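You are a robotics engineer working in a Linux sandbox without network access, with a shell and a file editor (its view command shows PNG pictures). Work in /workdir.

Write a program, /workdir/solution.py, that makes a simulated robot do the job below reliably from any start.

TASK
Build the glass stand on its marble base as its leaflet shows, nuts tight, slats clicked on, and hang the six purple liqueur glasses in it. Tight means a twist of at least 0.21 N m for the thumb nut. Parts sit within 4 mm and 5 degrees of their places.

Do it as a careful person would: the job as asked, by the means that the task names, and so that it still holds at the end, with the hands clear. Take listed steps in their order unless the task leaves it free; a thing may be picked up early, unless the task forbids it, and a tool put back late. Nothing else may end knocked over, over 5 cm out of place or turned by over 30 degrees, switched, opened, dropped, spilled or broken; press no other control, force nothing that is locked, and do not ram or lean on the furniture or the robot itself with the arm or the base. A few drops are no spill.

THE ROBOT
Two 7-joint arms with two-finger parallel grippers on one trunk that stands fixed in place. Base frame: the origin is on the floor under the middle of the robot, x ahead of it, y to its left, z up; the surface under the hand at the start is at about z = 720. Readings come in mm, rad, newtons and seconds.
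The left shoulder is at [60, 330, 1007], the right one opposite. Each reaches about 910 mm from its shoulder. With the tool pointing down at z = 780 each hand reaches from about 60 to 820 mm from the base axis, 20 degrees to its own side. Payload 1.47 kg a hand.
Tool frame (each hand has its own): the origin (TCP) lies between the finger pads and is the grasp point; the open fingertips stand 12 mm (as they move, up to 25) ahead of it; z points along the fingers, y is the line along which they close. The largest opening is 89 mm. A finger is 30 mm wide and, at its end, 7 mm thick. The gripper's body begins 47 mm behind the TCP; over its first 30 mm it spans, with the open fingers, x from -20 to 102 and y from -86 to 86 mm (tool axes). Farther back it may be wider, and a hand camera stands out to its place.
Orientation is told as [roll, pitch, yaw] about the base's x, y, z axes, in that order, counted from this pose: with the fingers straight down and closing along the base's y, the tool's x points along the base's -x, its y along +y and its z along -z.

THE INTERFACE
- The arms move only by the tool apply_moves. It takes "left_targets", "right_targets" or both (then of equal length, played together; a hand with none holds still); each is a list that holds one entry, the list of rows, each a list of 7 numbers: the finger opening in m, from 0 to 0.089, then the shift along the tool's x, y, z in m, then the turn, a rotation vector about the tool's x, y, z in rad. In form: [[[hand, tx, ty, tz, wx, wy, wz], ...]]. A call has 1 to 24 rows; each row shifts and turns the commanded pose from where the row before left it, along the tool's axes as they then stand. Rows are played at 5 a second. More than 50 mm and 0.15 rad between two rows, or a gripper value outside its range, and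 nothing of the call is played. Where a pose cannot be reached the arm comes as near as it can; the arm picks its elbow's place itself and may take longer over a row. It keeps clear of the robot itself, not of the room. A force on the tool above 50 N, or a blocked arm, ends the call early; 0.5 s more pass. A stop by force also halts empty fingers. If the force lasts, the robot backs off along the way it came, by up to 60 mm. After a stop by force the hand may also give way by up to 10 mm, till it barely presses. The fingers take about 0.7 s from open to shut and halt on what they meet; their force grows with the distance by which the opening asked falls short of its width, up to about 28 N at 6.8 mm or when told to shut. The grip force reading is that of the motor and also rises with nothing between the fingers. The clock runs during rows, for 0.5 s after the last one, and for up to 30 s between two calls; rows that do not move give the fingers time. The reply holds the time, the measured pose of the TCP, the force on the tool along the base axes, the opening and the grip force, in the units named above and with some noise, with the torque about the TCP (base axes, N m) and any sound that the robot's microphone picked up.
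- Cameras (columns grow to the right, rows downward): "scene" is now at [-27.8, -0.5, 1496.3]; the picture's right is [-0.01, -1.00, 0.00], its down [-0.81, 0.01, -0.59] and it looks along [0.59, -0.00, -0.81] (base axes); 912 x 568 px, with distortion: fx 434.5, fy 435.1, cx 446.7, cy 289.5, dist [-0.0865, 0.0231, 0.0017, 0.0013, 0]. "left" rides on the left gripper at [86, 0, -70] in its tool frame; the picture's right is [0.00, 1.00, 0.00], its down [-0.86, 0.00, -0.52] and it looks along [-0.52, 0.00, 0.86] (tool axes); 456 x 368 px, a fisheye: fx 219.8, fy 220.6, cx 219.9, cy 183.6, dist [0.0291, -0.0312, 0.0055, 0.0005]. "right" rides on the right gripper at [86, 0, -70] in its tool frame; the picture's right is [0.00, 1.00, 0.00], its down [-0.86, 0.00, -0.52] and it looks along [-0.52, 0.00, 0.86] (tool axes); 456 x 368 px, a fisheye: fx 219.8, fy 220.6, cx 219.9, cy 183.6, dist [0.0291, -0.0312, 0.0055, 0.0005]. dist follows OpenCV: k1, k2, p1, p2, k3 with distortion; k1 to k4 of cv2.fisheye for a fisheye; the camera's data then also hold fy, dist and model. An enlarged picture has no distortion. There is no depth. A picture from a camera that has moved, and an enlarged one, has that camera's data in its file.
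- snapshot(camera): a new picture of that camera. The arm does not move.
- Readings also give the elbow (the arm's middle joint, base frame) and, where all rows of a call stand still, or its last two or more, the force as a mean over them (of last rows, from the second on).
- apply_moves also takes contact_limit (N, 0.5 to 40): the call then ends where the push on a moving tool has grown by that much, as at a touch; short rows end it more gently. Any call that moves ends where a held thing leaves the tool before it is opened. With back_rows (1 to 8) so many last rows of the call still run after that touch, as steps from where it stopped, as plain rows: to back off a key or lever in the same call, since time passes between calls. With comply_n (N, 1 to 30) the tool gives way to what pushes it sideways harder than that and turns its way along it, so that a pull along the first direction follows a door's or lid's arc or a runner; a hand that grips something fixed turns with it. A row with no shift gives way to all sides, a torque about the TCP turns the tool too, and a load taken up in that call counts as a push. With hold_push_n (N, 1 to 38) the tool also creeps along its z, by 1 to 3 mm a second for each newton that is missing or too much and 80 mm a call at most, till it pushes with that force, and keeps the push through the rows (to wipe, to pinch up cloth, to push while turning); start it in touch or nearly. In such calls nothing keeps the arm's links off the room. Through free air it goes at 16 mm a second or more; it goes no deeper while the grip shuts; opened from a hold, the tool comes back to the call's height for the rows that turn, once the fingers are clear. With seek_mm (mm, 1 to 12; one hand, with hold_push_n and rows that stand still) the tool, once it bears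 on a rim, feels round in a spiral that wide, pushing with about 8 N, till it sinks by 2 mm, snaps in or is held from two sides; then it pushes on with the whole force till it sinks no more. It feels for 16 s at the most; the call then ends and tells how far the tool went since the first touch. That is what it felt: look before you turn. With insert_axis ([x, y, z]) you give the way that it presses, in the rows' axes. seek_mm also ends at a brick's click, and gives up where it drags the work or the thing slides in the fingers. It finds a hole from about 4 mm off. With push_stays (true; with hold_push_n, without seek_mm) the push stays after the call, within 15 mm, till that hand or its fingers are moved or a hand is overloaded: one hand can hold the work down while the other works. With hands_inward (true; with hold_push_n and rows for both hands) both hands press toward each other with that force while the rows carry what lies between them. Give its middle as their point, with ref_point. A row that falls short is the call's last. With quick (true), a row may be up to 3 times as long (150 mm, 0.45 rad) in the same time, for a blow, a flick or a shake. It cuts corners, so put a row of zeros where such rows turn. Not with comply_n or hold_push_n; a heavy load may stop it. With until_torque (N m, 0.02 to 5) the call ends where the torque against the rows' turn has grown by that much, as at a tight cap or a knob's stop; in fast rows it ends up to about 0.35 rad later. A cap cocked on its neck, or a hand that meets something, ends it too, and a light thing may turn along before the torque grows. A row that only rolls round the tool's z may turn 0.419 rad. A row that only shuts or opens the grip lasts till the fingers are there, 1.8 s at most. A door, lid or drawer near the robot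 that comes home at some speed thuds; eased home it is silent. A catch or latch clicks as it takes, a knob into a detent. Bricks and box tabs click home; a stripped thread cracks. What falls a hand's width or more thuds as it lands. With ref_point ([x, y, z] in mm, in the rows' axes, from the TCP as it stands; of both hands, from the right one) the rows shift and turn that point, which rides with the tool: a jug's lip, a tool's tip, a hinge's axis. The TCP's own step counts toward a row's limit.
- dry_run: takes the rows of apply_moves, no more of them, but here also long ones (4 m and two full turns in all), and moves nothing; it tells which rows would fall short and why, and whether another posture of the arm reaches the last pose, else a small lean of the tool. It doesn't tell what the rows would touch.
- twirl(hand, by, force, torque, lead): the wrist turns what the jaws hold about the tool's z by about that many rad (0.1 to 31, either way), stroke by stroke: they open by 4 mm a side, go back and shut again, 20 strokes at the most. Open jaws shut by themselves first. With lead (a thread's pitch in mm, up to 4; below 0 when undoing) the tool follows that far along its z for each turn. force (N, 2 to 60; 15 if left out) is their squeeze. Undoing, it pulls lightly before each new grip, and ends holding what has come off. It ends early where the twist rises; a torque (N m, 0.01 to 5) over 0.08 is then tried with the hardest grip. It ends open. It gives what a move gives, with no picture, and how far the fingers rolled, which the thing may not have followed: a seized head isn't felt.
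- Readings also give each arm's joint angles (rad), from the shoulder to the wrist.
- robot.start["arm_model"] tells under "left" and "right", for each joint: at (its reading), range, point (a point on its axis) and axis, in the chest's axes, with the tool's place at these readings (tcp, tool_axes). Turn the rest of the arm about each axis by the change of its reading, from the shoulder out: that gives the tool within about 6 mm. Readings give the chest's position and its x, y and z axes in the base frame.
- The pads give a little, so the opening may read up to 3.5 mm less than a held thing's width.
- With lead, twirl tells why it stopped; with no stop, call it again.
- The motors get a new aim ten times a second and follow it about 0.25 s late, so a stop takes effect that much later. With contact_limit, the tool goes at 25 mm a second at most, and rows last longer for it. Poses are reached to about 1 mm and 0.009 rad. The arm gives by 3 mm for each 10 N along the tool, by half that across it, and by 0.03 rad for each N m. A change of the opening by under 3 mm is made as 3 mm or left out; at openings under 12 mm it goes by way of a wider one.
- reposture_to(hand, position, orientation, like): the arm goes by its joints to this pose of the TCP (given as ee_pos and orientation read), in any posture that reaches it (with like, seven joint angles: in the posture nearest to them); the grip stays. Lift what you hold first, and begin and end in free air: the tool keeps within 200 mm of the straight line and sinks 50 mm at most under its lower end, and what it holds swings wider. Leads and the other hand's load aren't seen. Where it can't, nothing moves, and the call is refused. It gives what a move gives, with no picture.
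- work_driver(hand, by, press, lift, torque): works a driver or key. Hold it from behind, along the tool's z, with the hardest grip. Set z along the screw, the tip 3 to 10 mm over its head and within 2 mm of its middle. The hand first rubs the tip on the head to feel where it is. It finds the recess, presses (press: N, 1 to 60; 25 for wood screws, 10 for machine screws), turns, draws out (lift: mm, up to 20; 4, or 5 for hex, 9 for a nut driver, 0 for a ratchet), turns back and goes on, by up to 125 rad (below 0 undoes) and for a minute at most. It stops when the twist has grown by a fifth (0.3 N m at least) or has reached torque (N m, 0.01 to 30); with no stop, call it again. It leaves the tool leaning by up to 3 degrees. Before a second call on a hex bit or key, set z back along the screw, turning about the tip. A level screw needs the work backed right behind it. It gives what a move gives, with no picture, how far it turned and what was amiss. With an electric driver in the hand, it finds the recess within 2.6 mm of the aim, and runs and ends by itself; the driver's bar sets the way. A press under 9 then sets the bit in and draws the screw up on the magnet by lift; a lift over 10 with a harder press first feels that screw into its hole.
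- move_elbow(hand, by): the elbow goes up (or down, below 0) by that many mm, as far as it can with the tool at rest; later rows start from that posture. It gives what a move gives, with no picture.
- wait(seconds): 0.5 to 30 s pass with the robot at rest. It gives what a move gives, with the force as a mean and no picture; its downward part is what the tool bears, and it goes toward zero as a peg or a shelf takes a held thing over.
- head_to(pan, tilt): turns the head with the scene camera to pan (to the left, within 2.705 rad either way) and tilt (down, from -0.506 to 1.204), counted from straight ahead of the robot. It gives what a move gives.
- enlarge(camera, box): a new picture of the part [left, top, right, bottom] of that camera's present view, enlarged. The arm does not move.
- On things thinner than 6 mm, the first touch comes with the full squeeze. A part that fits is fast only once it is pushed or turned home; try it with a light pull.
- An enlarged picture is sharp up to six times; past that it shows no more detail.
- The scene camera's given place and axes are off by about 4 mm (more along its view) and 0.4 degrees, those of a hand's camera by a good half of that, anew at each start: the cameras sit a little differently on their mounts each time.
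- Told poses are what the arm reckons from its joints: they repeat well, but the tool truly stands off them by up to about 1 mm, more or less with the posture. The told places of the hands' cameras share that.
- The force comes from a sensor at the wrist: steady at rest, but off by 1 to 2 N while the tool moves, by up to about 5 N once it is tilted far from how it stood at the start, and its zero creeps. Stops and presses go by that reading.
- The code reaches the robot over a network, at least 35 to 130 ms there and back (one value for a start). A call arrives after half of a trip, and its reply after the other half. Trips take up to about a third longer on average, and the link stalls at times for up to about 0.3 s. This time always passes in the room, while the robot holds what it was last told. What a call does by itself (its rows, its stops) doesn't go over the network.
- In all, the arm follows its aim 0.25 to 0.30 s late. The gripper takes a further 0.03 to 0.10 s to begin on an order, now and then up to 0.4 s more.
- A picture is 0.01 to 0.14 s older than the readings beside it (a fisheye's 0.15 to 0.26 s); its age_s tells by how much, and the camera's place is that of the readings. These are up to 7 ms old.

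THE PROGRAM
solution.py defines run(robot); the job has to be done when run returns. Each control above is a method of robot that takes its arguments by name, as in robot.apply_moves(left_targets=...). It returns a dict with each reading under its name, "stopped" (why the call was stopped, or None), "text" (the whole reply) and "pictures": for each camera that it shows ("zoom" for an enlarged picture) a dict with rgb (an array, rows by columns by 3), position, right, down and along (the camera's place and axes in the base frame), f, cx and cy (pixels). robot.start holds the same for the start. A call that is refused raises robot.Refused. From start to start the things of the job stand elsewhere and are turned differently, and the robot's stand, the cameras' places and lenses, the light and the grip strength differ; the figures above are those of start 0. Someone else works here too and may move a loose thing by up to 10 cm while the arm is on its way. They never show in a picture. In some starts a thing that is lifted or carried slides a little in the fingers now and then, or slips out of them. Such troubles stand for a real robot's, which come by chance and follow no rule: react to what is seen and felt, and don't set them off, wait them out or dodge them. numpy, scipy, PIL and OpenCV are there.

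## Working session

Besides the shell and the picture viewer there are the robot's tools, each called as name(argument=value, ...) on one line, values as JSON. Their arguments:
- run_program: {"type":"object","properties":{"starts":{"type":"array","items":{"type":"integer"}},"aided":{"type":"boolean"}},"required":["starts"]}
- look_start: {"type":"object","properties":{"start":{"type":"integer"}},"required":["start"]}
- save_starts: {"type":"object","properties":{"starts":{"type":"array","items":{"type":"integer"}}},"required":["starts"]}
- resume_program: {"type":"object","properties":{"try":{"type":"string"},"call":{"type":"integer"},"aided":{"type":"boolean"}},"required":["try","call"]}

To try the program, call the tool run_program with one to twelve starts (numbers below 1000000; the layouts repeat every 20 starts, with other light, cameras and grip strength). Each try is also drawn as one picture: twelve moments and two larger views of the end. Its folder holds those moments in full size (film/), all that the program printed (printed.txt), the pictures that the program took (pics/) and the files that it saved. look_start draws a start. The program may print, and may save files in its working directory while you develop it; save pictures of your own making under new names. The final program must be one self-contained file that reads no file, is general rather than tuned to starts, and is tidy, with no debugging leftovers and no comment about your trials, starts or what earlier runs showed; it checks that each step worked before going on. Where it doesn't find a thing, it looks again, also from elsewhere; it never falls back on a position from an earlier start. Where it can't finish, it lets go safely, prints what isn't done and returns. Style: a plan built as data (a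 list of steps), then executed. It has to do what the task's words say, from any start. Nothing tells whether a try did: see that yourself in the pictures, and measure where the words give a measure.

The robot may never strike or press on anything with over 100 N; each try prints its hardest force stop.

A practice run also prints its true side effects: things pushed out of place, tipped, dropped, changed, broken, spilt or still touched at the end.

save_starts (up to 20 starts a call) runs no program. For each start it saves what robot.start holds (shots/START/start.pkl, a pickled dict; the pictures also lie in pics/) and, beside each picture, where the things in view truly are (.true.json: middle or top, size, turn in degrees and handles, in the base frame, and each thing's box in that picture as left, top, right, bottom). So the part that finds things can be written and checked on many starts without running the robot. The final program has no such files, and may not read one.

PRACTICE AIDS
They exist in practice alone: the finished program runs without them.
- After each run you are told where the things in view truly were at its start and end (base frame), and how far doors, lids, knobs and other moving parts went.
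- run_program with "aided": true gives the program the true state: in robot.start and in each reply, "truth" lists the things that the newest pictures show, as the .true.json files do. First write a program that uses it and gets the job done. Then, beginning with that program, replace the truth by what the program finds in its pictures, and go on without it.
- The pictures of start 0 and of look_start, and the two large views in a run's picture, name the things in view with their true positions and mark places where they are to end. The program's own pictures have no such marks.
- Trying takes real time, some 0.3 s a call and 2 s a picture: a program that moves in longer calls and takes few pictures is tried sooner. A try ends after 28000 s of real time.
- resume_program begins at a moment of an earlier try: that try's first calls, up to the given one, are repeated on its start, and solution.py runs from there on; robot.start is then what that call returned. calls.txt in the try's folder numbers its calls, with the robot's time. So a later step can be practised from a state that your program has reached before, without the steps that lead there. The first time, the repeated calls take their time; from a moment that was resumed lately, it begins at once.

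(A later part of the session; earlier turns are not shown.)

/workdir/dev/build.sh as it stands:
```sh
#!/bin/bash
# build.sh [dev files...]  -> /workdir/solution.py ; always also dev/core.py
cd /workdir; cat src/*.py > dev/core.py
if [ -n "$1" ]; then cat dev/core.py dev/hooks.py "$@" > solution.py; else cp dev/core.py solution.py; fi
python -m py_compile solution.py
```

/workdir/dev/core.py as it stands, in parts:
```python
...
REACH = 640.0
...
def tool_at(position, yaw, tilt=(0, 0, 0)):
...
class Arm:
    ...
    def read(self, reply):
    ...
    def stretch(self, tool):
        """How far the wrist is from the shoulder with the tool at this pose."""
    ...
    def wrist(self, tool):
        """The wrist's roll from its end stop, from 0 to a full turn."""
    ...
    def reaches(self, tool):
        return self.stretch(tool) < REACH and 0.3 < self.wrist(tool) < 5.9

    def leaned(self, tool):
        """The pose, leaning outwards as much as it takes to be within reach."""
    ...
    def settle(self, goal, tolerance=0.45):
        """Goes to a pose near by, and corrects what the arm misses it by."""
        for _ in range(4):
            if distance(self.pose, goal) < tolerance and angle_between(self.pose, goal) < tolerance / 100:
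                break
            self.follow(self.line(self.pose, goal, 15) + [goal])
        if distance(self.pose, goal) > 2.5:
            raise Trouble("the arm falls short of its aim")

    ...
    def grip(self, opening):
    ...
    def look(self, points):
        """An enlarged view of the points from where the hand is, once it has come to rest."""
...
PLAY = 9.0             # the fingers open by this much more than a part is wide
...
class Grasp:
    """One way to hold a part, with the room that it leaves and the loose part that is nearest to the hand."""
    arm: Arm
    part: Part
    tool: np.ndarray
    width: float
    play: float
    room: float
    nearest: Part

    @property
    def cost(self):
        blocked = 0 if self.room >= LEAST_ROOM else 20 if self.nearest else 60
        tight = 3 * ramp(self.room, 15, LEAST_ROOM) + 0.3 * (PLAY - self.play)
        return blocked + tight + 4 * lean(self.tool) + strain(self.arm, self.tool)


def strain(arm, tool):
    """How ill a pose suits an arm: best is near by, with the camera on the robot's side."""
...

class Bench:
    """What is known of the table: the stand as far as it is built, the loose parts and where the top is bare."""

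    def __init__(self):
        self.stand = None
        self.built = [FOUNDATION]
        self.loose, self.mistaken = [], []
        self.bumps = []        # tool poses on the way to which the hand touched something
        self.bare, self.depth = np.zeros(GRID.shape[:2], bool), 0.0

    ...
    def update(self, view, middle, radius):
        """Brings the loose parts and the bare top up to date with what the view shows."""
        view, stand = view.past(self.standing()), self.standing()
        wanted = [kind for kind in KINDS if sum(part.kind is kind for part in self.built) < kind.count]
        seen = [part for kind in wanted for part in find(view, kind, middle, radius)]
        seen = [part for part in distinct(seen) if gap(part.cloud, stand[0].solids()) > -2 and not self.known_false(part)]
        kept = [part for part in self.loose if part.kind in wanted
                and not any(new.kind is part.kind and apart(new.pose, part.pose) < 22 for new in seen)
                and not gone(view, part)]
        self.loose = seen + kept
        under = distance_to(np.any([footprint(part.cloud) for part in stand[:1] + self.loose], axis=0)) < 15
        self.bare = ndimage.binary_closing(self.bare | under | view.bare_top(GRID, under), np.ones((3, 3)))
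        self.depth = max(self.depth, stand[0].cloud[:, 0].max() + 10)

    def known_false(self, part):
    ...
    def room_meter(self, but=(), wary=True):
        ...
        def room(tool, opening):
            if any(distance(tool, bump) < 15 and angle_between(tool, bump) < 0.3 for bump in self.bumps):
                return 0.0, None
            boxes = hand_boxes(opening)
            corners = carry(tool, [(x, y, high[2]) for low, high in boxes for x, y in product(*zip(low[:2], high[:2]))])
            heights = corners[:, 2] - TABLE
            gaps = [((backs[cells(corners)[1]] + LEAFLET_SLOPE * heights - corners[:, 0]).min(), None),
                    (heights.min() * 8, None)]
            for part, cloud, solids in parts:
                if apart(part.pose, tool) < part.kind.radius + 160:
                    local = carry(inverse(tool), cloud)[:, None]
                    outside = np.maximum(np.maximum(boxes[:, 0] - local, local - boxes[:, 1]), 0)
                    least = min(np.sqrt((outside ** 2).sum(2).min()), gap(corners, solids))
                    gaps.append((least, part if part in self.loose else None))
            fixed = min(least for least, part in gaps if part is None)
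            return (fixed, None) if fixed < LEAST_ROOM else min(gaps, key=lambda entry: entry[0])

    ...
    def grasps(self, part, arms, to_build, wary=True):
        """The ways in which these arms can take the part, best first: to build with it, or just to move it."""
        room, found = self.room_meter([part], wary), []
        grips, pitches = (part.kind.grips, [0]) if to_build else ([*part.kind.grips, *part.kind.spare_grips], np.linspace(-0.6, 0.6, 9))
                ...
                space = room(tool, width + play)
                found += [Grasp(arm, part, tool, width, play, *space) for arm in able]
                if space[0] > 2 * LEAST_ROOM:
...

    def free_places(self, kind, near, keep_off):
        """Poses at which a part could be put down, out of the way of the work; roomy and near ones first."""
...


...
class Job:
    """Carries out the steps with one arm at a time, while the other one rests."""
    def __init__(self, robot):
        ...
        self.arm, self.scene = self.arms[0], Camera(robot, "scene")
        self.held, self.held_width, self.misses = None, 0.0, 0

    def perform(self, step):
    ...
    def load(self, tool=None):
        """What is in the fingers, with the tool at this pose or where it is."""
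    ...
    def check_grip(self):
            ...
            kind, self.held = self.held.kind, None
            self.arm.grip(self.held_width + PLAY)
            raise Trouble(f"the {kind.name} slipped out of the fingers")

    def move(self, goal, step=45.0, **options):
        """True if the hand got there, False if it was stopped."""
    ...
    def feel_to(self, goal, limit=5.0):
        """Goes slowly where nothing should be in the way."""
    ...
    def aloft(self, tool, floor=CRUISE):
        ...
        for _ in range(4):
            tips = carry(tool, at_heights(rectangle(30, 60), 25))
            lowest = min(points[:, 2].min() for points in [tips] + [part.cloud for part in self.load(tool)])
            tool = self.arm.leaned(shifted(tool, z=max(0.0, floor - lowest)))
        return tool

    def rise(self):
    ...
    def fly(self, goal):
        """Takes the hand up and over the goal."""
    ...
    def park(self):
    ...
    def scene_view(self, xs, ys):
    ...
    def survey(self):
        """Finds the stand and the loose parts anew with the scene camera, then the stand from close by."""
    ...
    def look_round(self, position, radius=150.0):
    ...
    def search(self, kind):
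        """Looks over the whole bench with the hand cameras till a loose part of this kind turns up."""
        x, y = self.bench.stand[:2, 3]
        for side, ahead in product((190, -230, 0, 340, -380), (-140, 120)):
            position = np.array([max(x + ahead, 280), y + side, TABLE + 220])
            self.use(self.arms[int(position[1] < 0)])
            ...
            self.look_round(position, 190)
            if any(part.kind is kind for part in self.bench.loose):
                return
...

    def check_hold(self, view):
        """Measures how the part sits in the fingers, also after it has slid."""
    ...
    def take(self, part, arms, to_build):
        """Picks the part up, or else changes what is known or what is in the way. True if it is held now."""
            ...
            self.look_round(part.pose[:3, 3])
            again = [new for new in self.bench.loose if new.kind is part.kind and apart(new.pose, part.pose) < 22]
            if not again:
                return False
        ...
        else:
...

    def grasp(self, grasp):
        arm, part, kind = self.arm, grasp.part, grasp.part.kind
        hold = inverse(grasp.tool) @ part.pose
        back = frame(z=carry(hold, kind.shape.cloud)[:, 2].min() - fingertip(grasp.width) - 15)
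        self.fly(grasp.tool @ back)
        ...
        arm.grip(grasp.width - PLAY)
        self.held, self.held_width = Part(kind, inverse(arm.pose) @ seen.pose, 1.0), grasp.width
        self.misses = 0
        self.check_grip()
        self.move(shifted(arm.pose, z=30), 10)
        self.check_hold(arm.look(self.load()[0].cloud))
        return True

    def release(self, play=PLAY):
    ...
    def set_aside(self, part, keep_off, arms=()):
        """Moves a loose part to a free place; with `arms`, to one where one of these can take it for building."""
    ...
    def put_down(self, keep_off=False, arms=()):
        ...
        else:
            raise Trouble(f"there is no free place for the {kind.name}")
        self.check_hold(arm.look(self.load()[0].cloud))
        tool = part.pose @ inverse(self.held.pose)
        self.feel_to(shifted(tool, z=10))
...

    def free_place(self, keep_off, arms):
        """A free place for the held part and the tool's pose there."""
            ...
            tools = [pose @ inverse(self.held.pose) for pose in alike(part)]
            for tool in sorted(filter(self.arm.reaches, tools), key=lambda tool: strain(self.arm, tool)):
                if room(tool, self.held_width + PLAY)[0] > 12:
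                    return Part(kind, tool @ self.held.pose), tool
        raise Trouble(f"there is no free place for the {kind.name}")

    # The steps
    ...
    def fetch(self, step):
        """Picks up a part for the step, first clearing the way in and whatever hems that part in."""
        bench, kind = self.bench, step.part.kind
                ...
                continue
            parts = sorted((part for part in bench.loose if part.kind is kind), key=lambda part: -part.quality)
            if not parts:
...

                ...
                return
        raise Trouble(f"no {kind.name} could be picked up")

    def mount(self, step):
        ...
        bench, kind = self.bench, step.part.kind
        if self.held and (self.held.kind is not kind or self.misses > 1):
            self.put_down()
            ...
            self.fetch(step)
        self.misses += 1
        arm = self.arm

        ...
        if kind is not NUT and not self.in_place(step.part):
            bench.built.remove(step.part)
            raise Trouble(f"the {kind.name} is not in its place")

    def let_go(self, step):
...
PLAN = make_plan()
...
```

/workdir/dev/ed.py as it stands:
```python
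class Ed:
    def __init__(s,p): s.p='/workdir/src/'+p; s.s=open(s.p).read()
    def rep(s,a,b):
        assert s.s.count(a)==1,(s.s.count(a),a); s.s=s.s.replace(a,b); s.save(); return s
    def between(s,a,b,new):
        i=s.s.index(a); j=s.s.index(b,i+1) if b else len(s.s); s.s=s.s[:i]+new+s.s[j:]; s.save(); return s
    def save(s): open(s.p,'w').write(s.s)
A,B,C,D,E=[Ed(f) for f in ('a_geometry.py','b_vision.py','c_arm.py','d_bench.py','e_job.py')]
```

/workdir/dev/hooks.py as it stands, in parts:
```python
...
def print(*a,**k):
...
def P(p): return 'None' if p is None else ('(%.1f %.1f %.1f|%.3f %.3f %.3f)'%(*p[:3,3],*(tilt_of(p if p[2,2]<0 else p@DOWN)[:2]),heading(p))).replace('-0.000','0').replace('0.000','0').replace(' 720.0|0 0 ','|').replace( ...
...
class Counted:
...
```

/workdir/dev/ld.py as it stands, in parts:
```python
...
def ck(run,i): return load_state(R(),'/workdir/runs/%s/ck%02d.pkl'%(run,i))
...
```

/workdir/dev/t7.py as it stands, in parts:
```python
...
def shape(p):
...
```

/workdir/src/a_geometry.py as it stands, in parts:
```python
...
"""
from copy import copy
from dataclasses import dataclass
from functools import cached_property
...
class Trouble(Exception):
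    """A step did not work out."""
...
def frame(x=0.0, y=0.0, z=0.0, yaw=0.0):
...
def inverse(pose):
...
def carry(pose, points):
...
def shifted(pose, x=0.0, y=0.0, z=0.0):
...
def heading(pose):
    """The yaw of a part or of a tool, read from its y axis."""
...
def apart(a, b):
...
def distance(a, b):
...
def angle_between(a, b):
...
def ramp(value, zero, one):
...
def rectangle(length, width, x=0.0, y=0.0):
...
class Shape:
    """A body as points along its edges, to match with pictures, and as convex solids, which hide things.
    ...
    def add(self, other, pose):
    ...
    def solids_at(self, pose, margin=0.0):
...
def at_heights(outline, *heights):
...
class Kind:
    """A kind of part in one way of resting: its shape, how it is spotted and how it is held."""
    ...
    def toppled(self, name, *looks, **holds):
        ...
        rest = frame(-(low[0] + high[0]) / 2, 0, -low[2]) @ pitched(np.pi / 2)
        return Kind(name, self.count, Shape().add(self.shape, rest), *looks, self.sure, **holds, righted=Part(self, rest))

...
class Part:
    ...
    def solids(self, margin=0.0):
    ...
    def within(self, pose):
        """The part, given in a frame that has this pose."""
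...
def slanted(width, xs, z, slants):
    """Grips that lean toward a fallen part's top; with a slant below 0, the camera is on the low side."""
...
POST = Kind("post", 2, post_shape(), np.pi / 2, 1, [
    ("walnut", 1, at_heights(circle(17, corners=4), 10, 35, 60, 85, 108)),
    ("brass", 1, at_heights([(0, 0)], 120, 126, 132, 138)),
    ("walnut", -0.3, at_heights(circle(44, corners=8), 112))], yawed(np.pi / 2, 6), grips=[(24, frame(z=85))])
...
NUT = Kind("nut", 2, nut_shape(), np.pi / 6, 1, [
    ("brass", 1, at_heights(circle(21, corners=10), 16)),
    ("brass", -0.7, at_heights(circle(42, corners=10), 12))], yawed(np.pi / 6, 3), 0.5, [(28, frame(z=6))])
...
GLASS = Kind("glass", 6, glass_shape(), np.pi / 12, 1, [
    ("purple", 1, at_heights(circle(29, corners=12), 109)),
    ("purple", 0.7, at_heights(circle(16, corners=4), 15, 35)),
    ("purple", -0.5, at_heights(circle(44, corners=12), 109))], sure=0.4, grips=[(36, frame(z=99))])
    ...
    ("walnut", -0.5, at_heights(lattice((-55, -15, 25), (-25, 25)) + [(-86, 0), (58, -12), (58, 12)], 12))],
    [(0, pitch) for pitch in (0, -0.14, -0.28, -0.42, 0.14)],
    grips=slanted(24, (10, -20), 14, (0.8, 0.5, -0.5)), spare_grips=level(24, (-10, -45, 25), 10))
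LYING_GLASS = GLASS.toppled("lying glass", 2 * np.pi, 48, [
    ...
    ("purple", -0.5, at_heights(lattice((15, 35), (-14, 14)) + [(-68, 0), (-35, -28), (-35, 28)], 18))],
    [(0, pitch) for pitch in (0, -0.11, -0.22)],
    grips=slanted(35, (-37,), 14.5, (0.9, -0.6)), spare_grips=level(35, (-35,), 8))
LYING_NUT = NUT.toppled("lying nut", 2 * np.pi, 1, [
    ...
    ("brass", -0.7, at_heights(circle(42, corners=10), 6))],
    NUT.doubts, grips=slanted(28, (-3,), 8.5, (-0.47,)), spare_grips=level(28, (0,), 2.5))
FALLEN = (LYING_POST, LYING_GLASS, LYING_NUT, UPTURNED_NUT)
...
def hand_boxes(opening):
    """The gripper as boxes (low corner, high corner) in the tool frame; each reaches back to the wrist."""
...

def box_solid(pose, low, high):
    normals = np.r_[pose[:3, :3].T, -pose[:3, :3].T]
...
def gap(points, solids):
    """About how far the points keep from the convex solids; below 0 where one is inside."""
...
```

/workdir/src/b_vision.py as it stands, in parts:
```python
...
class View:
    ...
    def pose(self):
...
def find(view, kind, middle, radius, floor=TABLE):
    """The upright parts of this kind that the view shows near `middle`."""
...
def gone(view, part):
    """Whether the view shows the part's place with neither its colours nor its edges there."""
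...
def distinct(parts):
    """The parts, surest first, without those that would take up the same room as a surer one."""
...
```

View /tmp/m.png

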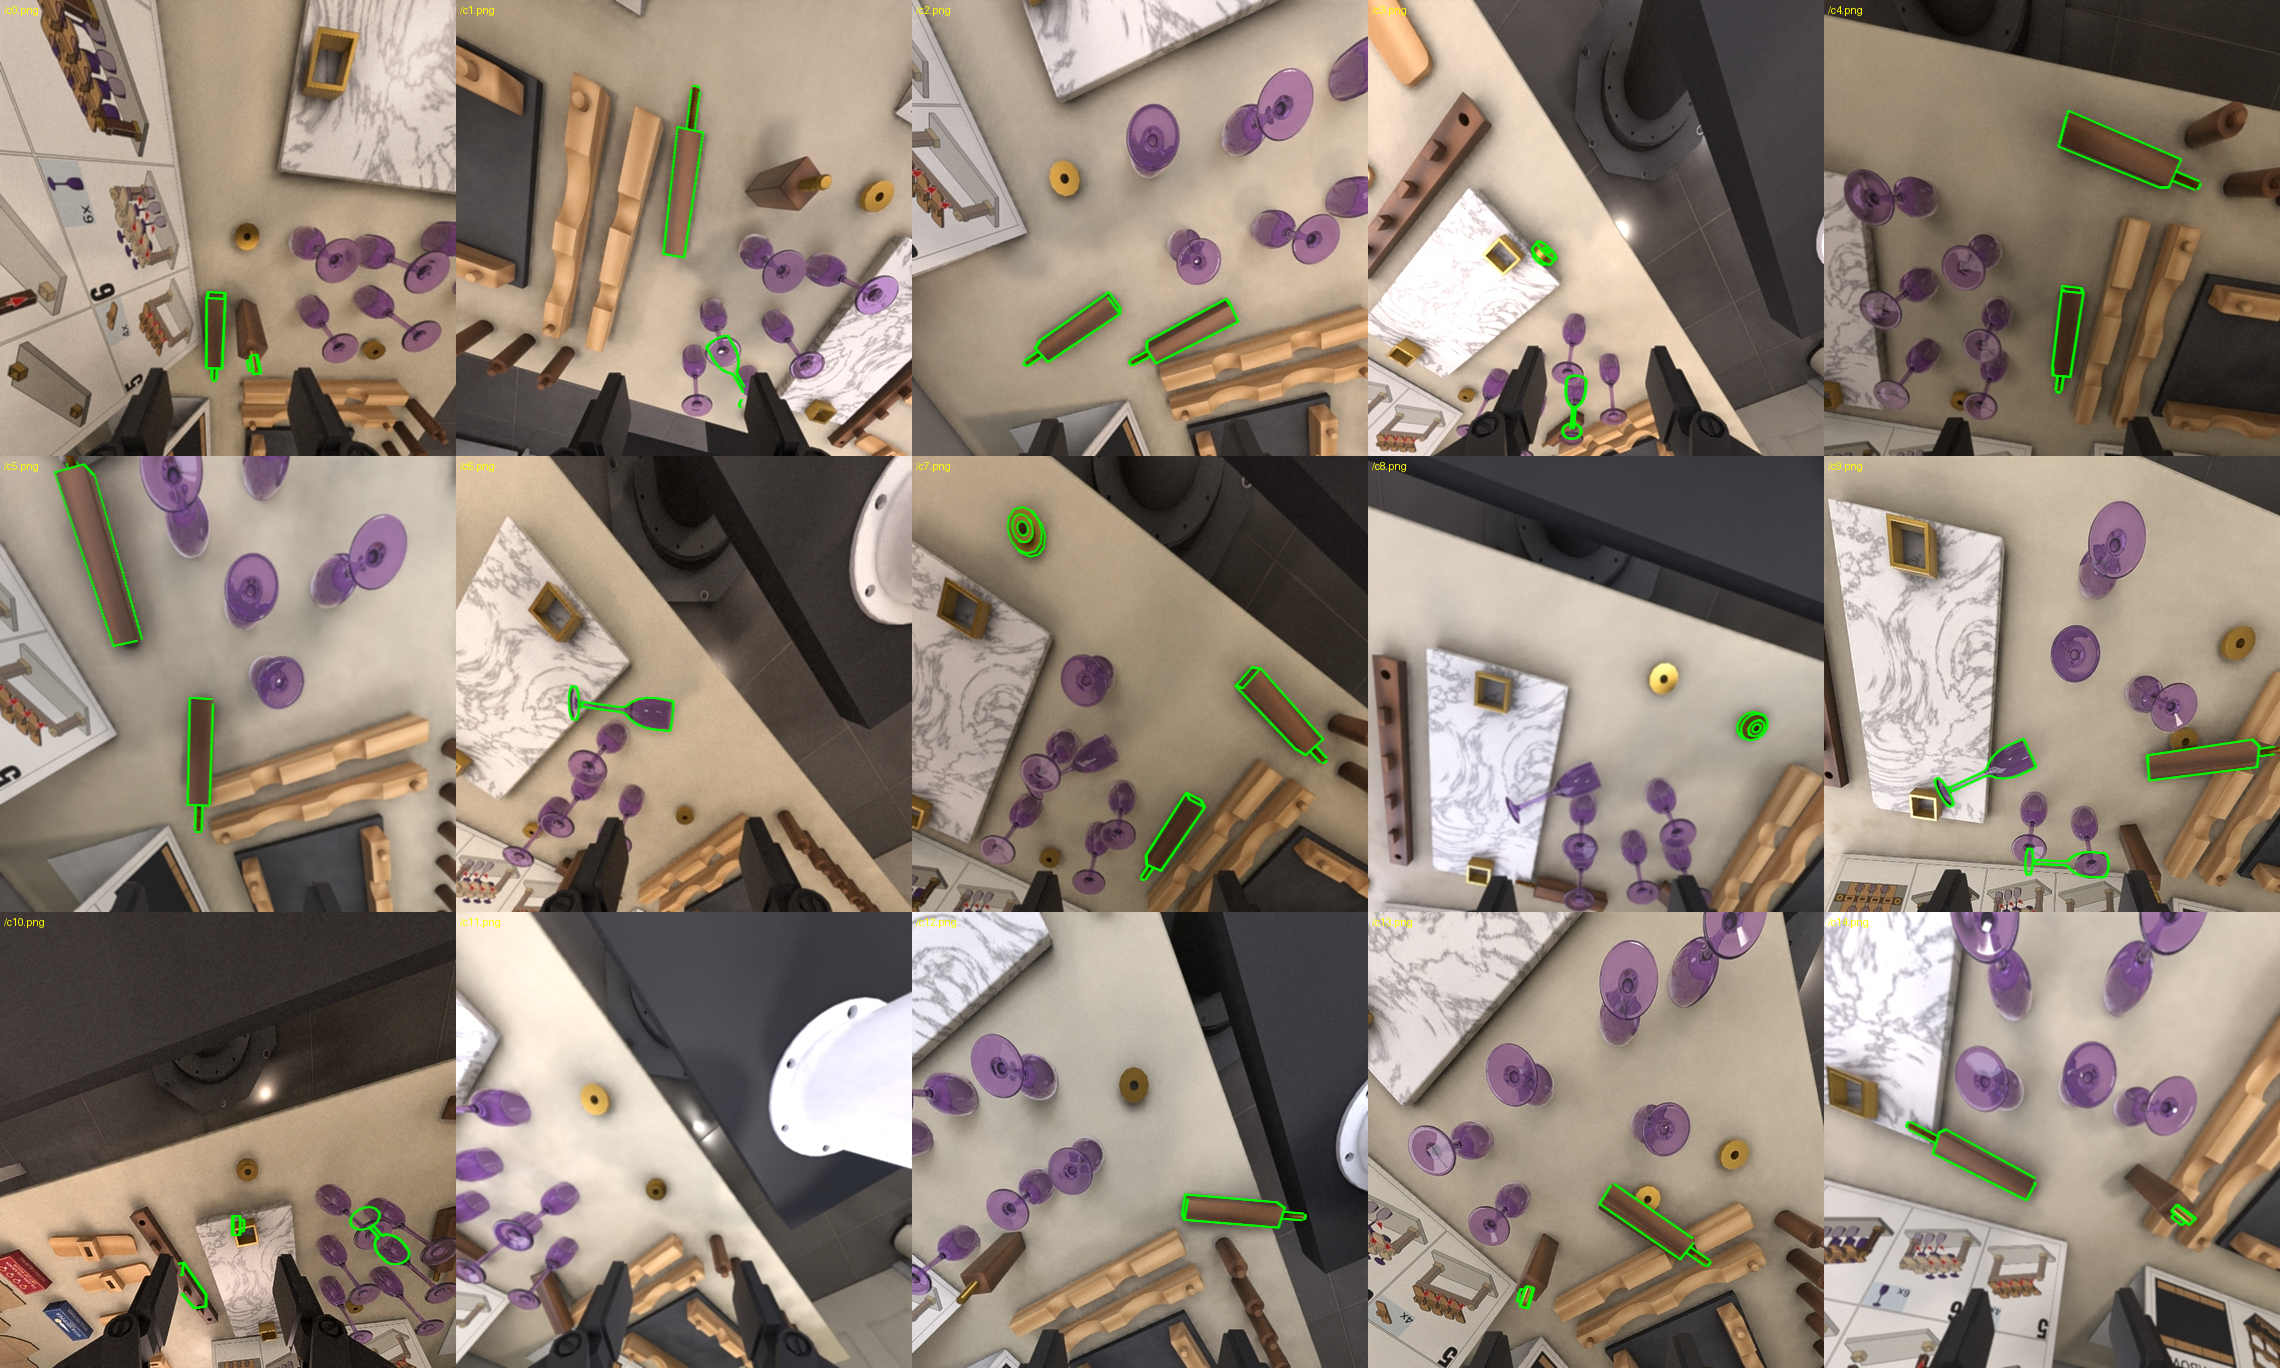

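```bash
cd /workdir/dev; cat > /tmp/e.py <<'E'
from ed import *
A.rep('''        return Kind(name, self.count, Shape().add(self.shape, rest), *looks, self.sure, **holds, righted=Part(self, rest))''',
'''        return Kind(name, self.count, Shape().add(self.shape, rest), *looks, **holds, righted=Part(self, rest))''')
A.rep('''def box_solid(''','''def hand_corners(opening):
    return np.array([corner for low, high in hand_boxes(opening) for corner in product(*zip(low, high))])


def box_solid(''')
C.rep('''        return self.stretch(tool) < REACH and 0.3 < self.wrist(tool) < 5.9''',
'''        clear_of_trunk = carry(tool, (0, 0, -247))[0] > 170
        return clear_of_trunk and self.stretch(tool) < REACH and 0.3 < self.wrist(tool) < 5.9''')
C.rep('''        if distance(self.pose, goal) > 2.5:
''','''        if distance(self.pose, goal) > 2.5 or angle_between(self.pose, goal) > 0.05:
''')
D.rep('''        self.bumps = []  ''','''        self.dropped = set()   # the kinds of which a part may have fallen over
        self.bumps = []  ''')
D.between('''        seen = [part for kind in wanted''','''        self.loose = seen + kept''','''        wanted += [kind for kind in FALLEN if kind.upright in self.dropped.intersection(wanted)]
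        seen = [part for part in distinct(part for kind in wanted for part in find(view, kind, middle, radius))
                if gap(part.cloud, stand[0].solids()) > (-8 if part.kind.righted else -2) and not self.known_false(part)]
        kept = [part for part in self.loose
                if part.kind in wanted and not any(same(part, new) for new in seen) and not gone(view, part)]
''')
D.rep('''class Bench:''','''def same(part, other):
    """Whether two finds can only be one part."""
    return (part.kind.upright is other.kind.upright
            and (apart(part.pose, other.pose) < 22 or gap(part.cloud, other.solids()) < -3))


class Bench:''')
D.between('''            boxes = hand_boxes(opening)''','''            heights =''','''            boxes, corners = hand_boxes(opening), carry(tool, hand_corners(opening))
''')
E.rep("self.held, self.held_width, self.misses = None, 0.0, 0","self.held, self.held_width = None, 0.0\n        self.chances = 0       # how often the held part may yet be tried in its place")
E.rep('''            self.arm.grip(self.held_width + PLAY)
            raise''','''            self.bench.dropped.add(kind.upright)
            self.arm.grip(self.held_width + PLAY)
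            raise''')
E.between('''            tips = carry(tool, at_heights(rectangle(30, 60), 25))''','''            tool = self.arm.leaned(shifted(tool, z=max''','''            clouds = [carry(tool, hand_corners(36))] + [part.cloud for part in self.load(tool)]
            lowest = min(points[:, 2].min() for points in clouds)
''')
E.rep('''        x, y = self.bench.stand[:2, 3]
''','''        x, y = self.bench.stand[:2, 3]
        self.bench.dropped.add(kind)
''')
E.rep("if any(part.kind is kind for part in self.bench.loose):","if any(part.kind.upright is kind for part in self.bench.loose):")
E.rep('''            again = [new for new in self.bench.loose if new.kind is part.kind and apart(new.pose, part.pose) < 22]
''','''            if part.kind.upright in self.bench.dropped:
                self.look_round(part.pose[:3, 3], part.kind.radius + 25)
            again = [new for new in self.bench.loose if new.kind is part.kind and same(new, part)]
''')
E.rep("        self.misses = 0\n","        self.chances = 0\n")
E.between('''        self.check_hold(arm.look(self.load()[0].cloud))
        tool = part.pose @ inverse(self.held.pose)''','''    def free_place''','''        with suppress(Trouble):
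            self.check_hold(arm.look(self.load()[0].cloud))
        tool = part.pose @ inverse(self.held.pose)
        self.feel_to(shifted(tool, z=25))
        if self.move(shifted(tool, z=-12), 2, contact_limit=2.5):
            raise Trouble(f"the {kind.name} found nothing to stand on")
        self.release()
        self.bench.loose.append(part)
        self.move(arm.leaned(arm.pose @ frame(z=-45)), 10)

''')
E.between('''            for tool in sorted(filter(self.arm.reaches, tools)''','''        raise Trouble(f"there is no free place for the {kind.name}")

    # The steps''','''            for tool in sorted(filter(self.arm.reaches, tools), key=lambda tool: strain(self.arm, tool)):
                if room(shifted(tool, z=6), self.held_width + PLAY)[0] > 12:
                    if not kind.righted or any(grasp.room > 8 for grasp in self.bench.grasps(part, arms, True)):
                        return Part(kind, tool @ self.held.pose), tool
''')
E.rep('''        """Picks up a part for the step, first clearing the way in and whatever hems that part in."""''','''        """Picks up a part for the step, first righting it, and clearing its way and whatever hems it in."""''')
E.between('''            parts = sorted((part for part in bench.loose if part.kind is kind)''','''        raise Trouble(f"no {kind.name} could be picked up")''','''            parts = [part for part in bench.loose if part.kind.upright is kind]
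            if not parts:
                self.search(kind)
                continue
            lane = [solid for offset in (step.hover, (0, 0, 0))
                    for solid in kind.shape.solids_at(bench.stand @ shifted(step.part.pose, *offset))]
            blockers = [part for part in bench.loose if gap(part.cloud, lane) < 8]

            def cost(part):
                grasps = bench.grasps(part, arms, True)
                sideways = abs(carry(inverse(bench.stand), part.pose[:3, 3])[1])
                doubt = ramp(part.quality / part.kind.sure, 1.3, 1)
                return ((grasps[0].cost if grasps else 60) + sideways / 15 + 20 * doubt + 15 * (part.kind is not kind)
                        - 100 * (part in blockers))

            part = min(parts, key=cost)
            blockers = [other for other in blockers if other is not part]
            if blockers:
                self.set_aside(blockers[0], False)
            elif part.kind.righted:
                if self.take(part, self.arms, True):
                    self.held = part.kind.righted.within(self.held.pose)
                    self.put_down(False, arms)
            elif self.take(part, arms, True):
                self.chances = 2
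                return
''')
E.rep('''        if self.held and (self.held.kind is not kind or self.misses > 1):''','''        if self.held and not self.chances:''')
E.rep("        self.misses += 1\n","        self.chances -= 1\n")
E.rep('''            bench.built.remove(step.part)
            raise''','''            bench.built.remove(step.part)
            bench.dropped.add(kind)
            raise''')
A.rep("from copy import copy\n","from contextlib import suppress\nfrom copy import copy\n")
E
PYTHONPATH=. python /tmp/e.py; cat > drop2.py <<'E'
_grasp=Job.grasp
def run(robot):
    """Drops each first-taken part of the listed kinds on purpose, then lets the job's own code recover."""
    robot=Counted(robot); job=Job(robot)
    for step in PLAN[:2]: job.perform(step)
    def drop(kind,h):
        parts=[p for p in job.bench.loose if p.kind is kind]
        if not parts: return
        p=max(parts,key=lambda p:(job.bench.grasps(p,job.arms,True) or [Grasp(*[0]*5,-9,0)])[0].room)
        if not job.take(p,job.arms,True): print('not taken'); return
        arm=job.arm; at=job.load()[0].pose; k=int((h-30)/20)
        rows=arm.rows([shifted(arm.pose,z=20*(i+1)) for i in range(k+3)])
        for r in rows[max(0,k-1):]: r[0]=(job.held_width+3)/1000
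        arm.read(robot.apply_moves(**{arm.name+'_targets':[rows]})); job.held=None; arm.opening=job.held_width+3
        job.bench.dropped.add(kind); arm.grip(40); job.rise(); job.look_round(at[:3,3]); job.look_round(at[:3,3],70)
    def right(kind):
        for i in range(7):
            try:
                if job.held: job.put_down()
                ps=[p for p in job.bench.loose if p.kind.righted and p.kind.upright is kind]
                print('STATE',' '.join('%s%s%.2f'%(p.kind.name,P(p.pose),p.quality) for p in job.bench.loose if p.kind.upright is kind and (kind is not GLASS or p.kind.righted)))
                if not ps: return
                part=max(ps,key=lambda p:p.quality)
                if job.take(part,job.arms,True):
                    job.held=part.kind.righted.within(job.held.pose); job.put_down(False,job.arms)
                    at=job.bench.loose[-1].pose; job.fly(tool_at(at[:3,3],heading(job.arm.pose))); job.look_round(at[:3,3],90); job.look_round(at[:3,3],45)
            except (Trouble,robot.Refused) as e: print('trouble',e); job.survey()
    for kind,h in DROPS:
        print('STEP 99 drop',kind.name,'call',robot.n)
        try: drop(kind,h)
        except Trouble as e: print('trouble',e); job.survey()
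        right(kind); job.bench.dropped.clear()
    job.park(); job.scene_view((250, 850), (-380, 480))
DROPS=((POST,130),(POST,130),(NUT,130),(NUT,130),(GLASS,130),(GLASS,130))
E
./build.sh dev/drop2.py; python - <<'E'
from ld import *
job=ck('028_start68',3); b=job.bench; b.dropped=set()
for k in FALLEN:
    p=Part(k,frame(450,-330,720,2.0)); b.loose=[]
    gs=b.grasps(p,job.arms,True); print(k.name,len(gs),[(round(g.room,1),round(g.cost,1)) for g in gs[:6]])
    for g in gs[:3]:
        job.arm=g.arm; job.held=k.righted.within(inverse(g.tool)@p.pose); job.held_width=g.width; g.arm.pose=g.tool
        try: q,tool=job.free_place(False,job.arms); print('    ',P(g.tool),'->',P(tool),'lowest %.1f'%(carry(tool,hand_corners(g.width))[:,2].min()-720))
        except Trouble as e: print('    ',e)
E
```

```text
lying post 10 [(np.float64(57.6), np.float64(3.0)), (np.float64(57.6), np.float64(3.0)), (np.float64(57.6), np.float64(3.8)), (np.float64(57.6), np.float64(3.8)), (np.float64(57.6), np.float64(4.4)), (np.float64(57.6), np.float64(4.5))]
     (453.4 -337.4 755.8|-0.455 -0.208 -1.142) -> (476.0 -380.0 783.6|0 -1.071 3.142) lowest 38.6
     (440.9 -310.1 755.8|-0.455 -0.208 -1.142) -> (416.0 -230.0 813.6|0 -1.071 3.142) lowest 68.6
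     (453.4 -337.4 755.8|-0.455 -0.208 2.000) -> (500.0 -356.0 783.6|-1.071 0 -1.571) lowest 2.2
lying glass 3 [(np.float64(53.9), np.float64(3.4)), (np.float64(26.2), np.float64(5.4)), (np.float64(26.2), np.float64(6.1))]
     (459.7 -351.2 754.5|-0.546 -0.250 -1.142) -> (493.8 -394.3 751.5|0.251 -0.938 -2.880) lowest 5.4
     (457.5 -346.4 749.6|-0.818 -0.375 2.000) -> (501.6 -381.6 756.8|-0.474 -0.474 -0.785) lowest 8.5
     (457.5 -346.4 749.6|-0.818 -0.375 2.000) -> (429.8 -224.1 756.8|-0.335 -0.581 -0.524) lowest 8.5
lying nut 3 [(np.float64(42.6), np.float64(3.6)), (np.float64(20.5), np.float64(5.5)), (np.float64(20.5), np.float64(5.9))]
     (442.6 -313.7 753.6|-0.591 -0.270 -1.142) -> (430.2 -246.9 745.9|0.797 -0.460 -2.094) lowest -0.9
     (440.7 -309.8 749.3|-0.818 -0.375 2.000) -> (426.8 -222.4 750.3|-0.335 -0.581 -0.524) lowest 1.7
     (440.7 -309.8 749.3|-0.818 -0.375 2.000) -> (426.8 -222.4 750.3|-0.335 -0.581 -0.524) lowest 1.7
upturned nut 14 [(np.float64(17.2), np.float64(2.7)), (np.float64(17.2), np.float64(2.9)), (np.float64(17.2), np.float64(3.3)), (np.float64(17.2), np.float64(3.6)), (np.float64(17.2), np.float64(3.8)), (np.float64(17.2), np.float64(3.9))]
     there is no free place for the lying nut
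     (446.6 -322.6 750.4|-0.427 -0.196 -1.142) -> (418.8 -259.4 742.2|0.953 -0.550 -2.094) lowest -2.3
     there is no free place for the lying nut
```

```bash
cd /workdir/dev; cat > /tmp/e.py <<'E'
from ed import *
D.rep('''    tool: np.ndarray
''','''    tool: np.ndarray
    hold: np.ndarray       # the part's pose in the tool frame
''')
D.rep("Grasp(arm, part, tool, width, play, *space)","Grasp(arm, part, tool, inverse(tool) @ pose, width, play, *space)")
D.rep('''            boxes, corners = hand_boxes(opening), carry(tool, hand_corners(opening))
''','''            boxes, corners = hand_boxes(opening), carry(tool, hand_corners(opening))
            may_skim = hand_corners(opening)[:, 2] > 0
''')
D.rep("(heights.min() * 8, None)]","((heights * np.where(may_skim, 8, 1)).min(), None)]")
E.rep('''        arm, part, kind = self.arm, grasp.part, grasp.part.kind
        hold = inverse(grasp.tool) @ part.pose
''','''        arm, part, kind, hold = self.arm, grasp.part, grasp.part.kind, grasp.hold
''')
E.rep("Part(kind, inverse(arm.pose) @ seen.pose, 1.0), grasp.width","Part(kind, inverse(arm.pose) @ tool @ hold), grasp.width")
E
PYTHONPATH=. python /tmp/e.py; sed -i 's/\*\[0\]\*5/*[0]*6/' drop2.py; ./build.sh dev/drop2.py; python - <<'E'
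from ld import *
job=ck('028_start68',3); b=job.bench; b.dropped=set()
for k in FALLEN:
    p=Part(k,frame(450,-330,720,2.0)); b.loose=[]
    gs=b.grasps(p,job.arms,True); print(k.name,len(gs),[(int(g.room),int(g.cost)) for g in gs[:12]])
    for g in gs[:6]:
        job.arm=g.arm; job.held=k.righted.within(g.hold); job.held_width=g.width; g.arm.pose=g.tool
        try: q,tool=job.free_place(False,job.arms); print('    ',P(g.tool),'->',P(tool),'lowest %.1f'%(carry(tool,hand_corners(g.width))[:,2].min()-720))
        except Trouble as e: print('    ',P(g.tool),e)
E
```

```text
lying post 10 [(38, 3), (38, 3), (38, 3), (38, 3), (38, 4), (38, 4), (27, 5), (27, 5), (27, 5), (27, 5)]
     (453.4 -337.4 755.8|-0.455 -0.208 -1.142) -> (476.0 -380.0 783.6|0 -1.071 3.142) lowest 38.6
     (440.9 -310.1 755.8|-0.455 -0.208 -1.142) -> (416.0 -230.0 813.6|0 -1.071 3.142) lowest 68.6
     (453.4 -337.4 755.8|-0.455 -0.208 2.000) there is no free place for the post
     (440.9 -310.1 755.8|-0.455 -0.208 2.000) -> (440.0 -206.0 813.6|-1.071 0 -1.571) lowest 32.2
     (440.9 -310.1 755.8|-0.455 -0.208 2.000) -> (416.0 -230.0 813.6|0 -1.071 0) lowest 32.2
     (453.4 -337.4 755.8|-0.455 -0.208 2.000) there is no free place for the post
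lying glass 3 [(28, 3), (23, 5), (23, 6)]
     (459.7 -351.2 754.5|-0.546 -0.250 -1.142) -> (493.8 -394.3 751.5|0.251 -0.938 -2.880) lowest 5.4
     (457.5 -346.4 749.6|-0.818 -0.375 2.000) -> (501.6 -381.6 756.8|-0.474 -0.474 -0.785) lowest 8.5
     (457.5 -346.4 749.6|-0.818 -0.375 2.000) -> (429.8 -224.1 756.8|-0.335 -0.581 -0.524) lowest 8.5
lying nut 3 [(20, 3), (20, 5), (20, 5)]
     (442.6 -313.7 753.6|-0.591 -0.270 -1.142) -> (430.2 -246.9 745.9|0.797 -0.460 -2.094) lowest -0.9
     (440.7 -309.8 749.3|-0.818 -0.375 2.000) -> (426.8 -222.4 750.3|-0.335 -0.581 -0.524) lowest 1.7
     (440.7 -309.8 749.3|-0.818 -0.375 2.000) -> (426.8 -222.4 750.3|-0.335 -0.581 -0.524) lowest 1.7
upturned nut 14 [(17, 2), (17, 2), (17, 3), (17, 3), (17, 3), (17, 3), (17, 3), (17, 3), (17, 3), (17, 3), (17, 4), (17, 4)]
     (443.4 -325.3 750.4|-0.272 -0.383 -0.618) there is no free place for the lying nut
     (446.6 -322.6 750.4|-0.427 -0.196 -1.142) there is no free place for the lying nut
     (450.8 -321.9 750.4|-0.468 .044 -1.665) there is no free place for the lying nut
     (454.7 -323.4 750.4|-0.383 0.272 -2.189) there is no free place for the lying nut
     (457.4 -326.6 750.4|-0.196 0.427 -2.712) there is no free place for the lying nut
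     (445.3 -336.6 750.4|0.383 -0.272 0.953) there is no free place for the lying nut
```

```bash
cd /workdir/dev; cat > /tmp/e.py <<'E'
from ed import *
A.rep("slanted(24, (10, -20), 14","slanted(24, (12, -8), 14")
A.rep("slanted(28, (-3,), 8.5, (-0.47,))","slanted(28, (-4.5,), 9, (-0.52,))")
A.rep("(0, -0.14, -0.28, -0.42, 0.14)],\n    grips=","(0, -0.14, -0.28, -0.42, 0.14)], 0.6,\n    grips=")
A.rep("(0, -0.11, -0.22)],\n    grips=","(0, -0.11, -0.22)], 0.6,\n    grips=")
E
PYTHONPATH=. python /tmp/e.py; ./build.sh dev/drop2.py
```

```text
(no output)
```

run_program(starts=[72,77,79,80,81,83])

```text
start 72: the program ran to its end; ended at 1526 s after 545 calls; force stops 0; side effects: rack post3 tipped; rack post3 was pushed out of place; picture: runs/030_start72/film.png
truly, at the start (base frame, mm): 
truly, at the end (base frame, mm): 
STATE post(602.4 256.8|-0.167)0.80
STATE lying post(720.9 257.3 722.5|0.009 -.034 0.259)0.74
STATE lying post(639.5 193.0 721.2|0.034 -.007 -1.771)0.83
STATE lying post(639.0 192.3|-1.769)0.78
STATE lying post(638.5 192.5|-1.766)0.68
STATE lying post(638.9 192.1|-1.770)0.92
STATE post(640.1 188.5|0.040)0.59 lying post(728.7 248.3|0.378)0.89
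trouble something is in the way
STATE post(639.8 189.0|0.020)0.87 lying post(720.0 160.0|1.571)1.00
trouble something is in the way
STATE nut(510.4 267.7|-.007)0.91 nut(427.4 242.9|0.137)0.90
STATE nut(511.6 271.8|-0.137)0.85 lying nut(440.1 245.1 723.0|-.012 -0.961 -.076)0.57
STATE nut(428.2 245.2|-0.283)0.93 nut(510.1 271.9|-.023)0.86
STATE 
STATE lying glass(437.0 385.7 721.1|0.027 -.005 1.397)0.74
trouble something is in the way
STATE lying glass(436.7 384.3 721.1|0.027 -.005 1.392)0.70
trouble something is in the way
STATE lying glass(437.1 384.2 719.9|0 0 1.383)0.77
trouble something is in the way
STATE lying glass(436.7 384.1 721.1|0.027 -.005 1.392)0.77
trouble something is in the way
STATE lying glass(437.6 384.2 719.9|0 0 1.383)0.76
trouble something is in the way
STATE lying glass(436.6 383.7 721.1|0.027 -.005 1.393)0.75
trouble something is in the way
STATE lying glass(437.3 384.2 719.9|0 0 1.383)0.76
trouble something is in the way

start 77: the program ran to its end; ended at 846 s after 361 calls; force stops 0; side effects: stems glass0 on the floor; picture: runs/030_start77/film.png
truly, at the start (base frame, mm): 
truly, at the end (base frame, mm): 
STATE lying post(655.5 91.1|-1.439)0.95 post(501.3 309.3|0.350)0.65
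trouble something is in the way
STATE lying post(654.8 90.1 722.5|-.035 -.004 -1.466)0.89 post(507.5 312.2|0.311)0.84
STATE post(507.5 312.2|0.311)0.84 lying post(630.0 -180.0|-1.571)1.00
STATE post(629.7 -203.4|0.004)0.61 lying post(550.7 -63.7|-3.123)0.64 post(507.5 312.2|0.311)0.84
STATE lying post(509.0 -65.3|0.023)0.67 post(627.8 -203.9|-.059)0.90 post(507.5 312.2|0.311)0.84
STATE post(627.8 -203.9|-.059)0.90 post(507.5 312.2|0.311)0.84
STATE post(630.7 -201.8|0.137)0.67 post(507.5 312.2|0.311)0.84
STATE lying nut(653.2 205.7 720.4|0.192 -.004 1.547)0.75 nut(346.9 279.0|-0.174)0.82
STATE upturned nut(652.0 201.4|0.004)0.71 nut(346.9 279.0|-0.174)0.82
trouble something is in the way
STATE nut(347.0 279.0|0.135)0.82 nut(648.0 198.1|-0.197)0.81 lying nut(764.0 -22.0|1.581)0.74 lying nut(770.4 -103.2|1.469)0.63
trouble the lying nut lies where no hand can take it
STATE nut(347.0 278.8|0.037)0.82 nut(648.1 197.9|-0.199)0.80 lying nut(764.3 -22.1|1.584)0.74 lying nut(770.2 -103.3|1.474)0.61
trouble the lying nut lies where no hand can take it
STATE nut(347.2 279.1|-0.116)0.82 nut(648.3 198.2|-0.195)0.81 lying nut(764.3 -21.9|1.579)0.74 lying nut(770.5 -103.1|1.493)0.61 lying nut(592.6 363.9|2.061)0.57
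trouble the lying nut lies where no hand can take it
STATE nut(347.0 279.4|0.044)0.83 nut(648.2 198.6|-0.194)0.81 lying nut(764.3 -21.3|1.581)0.72 lying nut(771.3 -102.7|1.464)0.67 lying nut(593.4 364.7|2.069)0.56
trouble the lying nut lies where no hand can take it
STATE nut(346.8 279.4|0.136)0.82 nut(647.9 198.7|-0.201)0.80 lying nut(764.1 -21.2|1.583)0.71 lying nut(770.9 -102.5|1.469)0.62 lying nut(593.4 364.7|2.069)0.56
trouble the lying nut lies where no hand can take it
STATE nut(347.0 279.8|-.027)0.88 nut(647.3 198.0|-0.204)0.81
STATE 
STATE

start 79: the program ran to its end; ended at 359 s after 186 calls; force stops 0; side effects: none; picture: runs/030_start79/film.png
truly, at the start (base frame, mm): 
truly, at the end (base frame, mm): 
STATE post(485.6 336.0|-0.301)0.77 post(419.6 325.2|-0.385)0.63
STATE post(484.9 336.0|-0.302)0.73 post(419.8 324.6|-0.377)0.63
STATE lying nut(328.4 265.8 721.7|0.484 0.599 2.368)0.65 nut(564.8 219.0|-0.181)0.83
STATE nut(332.7 262.4|0.265)0.92 lying nut(438.5 401.9|2.912)0.56
STATE nut(332.4 263.3|0.201)0.84
not taken
STATE nut(564.3 219.0|0.175)0.88 nut(332.2 262.0|0.054)0.92
STATE 
STATE

start 80: the program ran to its end; ended at 1008 s after 423 calls; force stops 0; side effects: none; picture: runs/030_start80/film.png
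truly, at the start (base frame, mm): 
truly, at the end (base frame, mm): 
STATE lying post(731.1 282.2|0.284)0.71 post(458.0 245.1|-0.544)0.92
STATE post(458.4 249.6|-0.532)0.95 lying post(380.0 270.0|-1.571)1.00
STATE post(401.1 240.1|-.025)0.65 post(458.9 248.0|-0.504)0.74
STATE post(460.8 247.5|-0.541)0.69 lying post(389.2 131.9 729.9|-0.139 .014 -1.673)0.82
STATE post(411.3 200.0|-.002)0.76 post(460.1 247.8|-0.574)0.79
not taken
STATE nut(420.3 141.8|-0.142)0.83 nut(534.4 259.3|-0.150)0.82
not taken
STATE nut(419.2 141.5|-0.132)0.83 nut(536.4 262.8|0.147)0.86
STATE 
STATE lying glass(567.0 145.1 725.6|0.040 -0.102 0.374)0.83
STATE lying glass(564.6 148.6 731.5|0.099 -0.197 0.466)0.69
STATE lying glass(567.7 145.0 721.1|0.010 -.026 0.360)0.97
STATE lying glass(567.4 144.7 721.1|0.010 -.026 0.358)0.95
STATE

start 81: the program ran to its end; ended at 1309 s after 596 calls; force stops 0; side effects: none; picture: runs/030_start81/film.png
truly, at the start (base frame, mm): 
truly, at the end (base frame, mm): 
STATE lying post(487.7 283.3|-0.500)0.97 post(555.3 215.8|0.404)0.95
STATE post(553.4 215.6|0.449)0.90 lying post(480.1 -38.4 726.7|-.045 .098 3.104)0.62 lying post(485.8 283.9|-0.502)0.81
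STATE lying post(488.7 284.5|-0.505)0.94 lying post(480.1 -38.4 726.7|-.045 .098 3.104)0.62 post(570.0 10.0|0)1.00
STATE post(489.5 278.8|0.039)0.67 lying post(480.1 -38.4 726.7|-.045 .098 3.104)0.62 post(570.0 10.0|0)1.00
STATE post(569.1 12.0|0.128)0.91 post(489.5 278.8|0.039)0.67
STATE post(490.8 277.6|-.046)0.62 post(569.1 12.0|0.128)0.91
STATE upturned nut(389.0 348.2|-0.174)0.77 nut(580.2 316.2|0.185)0.77
STATE lying nut(488.9 -197.6|-0.526)0.85 nut(580.2 316.2|0.185)0.77
STATE nut(499.9 -210.8|-.032)0.85 nut(580.2 316.2|0.185)0.77
STATE upturned nut(500.4 -174.9|0.166)0.64 nut(580.2 316.2|0.185)0.77
STATE lying nut(488.3 -178.3|-0.529)0.85 nut(580.2 316.2|0.185)0.77
STATE nut(499.4 -190.0|-.005)0.86 nut(580.2 316.2|0.185)0.77
STATE lying glass(526.0 163.8 721.1|-.021 -.018 -0.880)0.84
STATE lying glass(525.5 164.3 721.1|-.021 -.018 -0.874)0.83
STATE lying glass(525.9 164.5 719.9|0 0 -0.870)0.86
STATE 
STATE lying glass(502.3 320.8 725.6|-.052 -.097 -0.494)0.81
STATE lying glass(504.0 322.2 719.9|0 0 -0.472)0.67
STATE

start 83: the program ran to its end; ended at 1083 s after 458 calls; force stops 0; side effects: none; picture: runs/030_start83/film.png
truly, at the start (base frame, mm): 
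truly, at the end (base frame, mm): 
STATE post(355.9 240.5|0.263)0.64 post(551.7 222.4|0.378)0.93
STATE lying post(403.3 122.1|-0.818)0.99 post(259.6 391.7|0.040)0.61 post(551.7 222.4|0.378)0.93
STATE lying post(403.2 124.0 721.2|0.025 .024 -0.815)1.00 post(259.6 391.7|0.040)0.61 post(551.7 222.4|0.378)0.93
STATE post(555.1 225.5|0.399)0.90 lying post(403.3 122.5|-0.815)0.97 post(259.6 391.7|0.040)0.61
STATE post(420.5 131.8|0.032)0.69 post(555.9 224.9|0.400)0.70 post(259.6 391.7|0.040)0.61
STATE nut(228.2 -2.7|-.008)1.00 nut(279.1 41.8|0.018)0.92
STATE nut(220.8 67.1|-.083)0.92 nut(229.0 -3.2|-.008)0.85
STATE lying glass(208.3 7.9 722.6|0.015 .053 2.870)0.62
STATE lying glass(210.7 7.0 719.9|0 0 2.688)0.75
trouble the lying glass does not sit in the fingers as it should
STATE lying glass(509.0 115.9 721.1|-.013 -.024 -0.501)0.79 lying glass(390.0 230.0|0.524)1.00
STATE lying glass(509.0 115.9 721.1|-.013 -.024 -0.501)0.79
STATE lying glass(508.3 113.1 721.1|-.013 -.024 -0.497)0.85
STATE lying glass(509.5 111.7 728.6|-.083 -0.143 -0.525)0.84
STATE 
STATE
```

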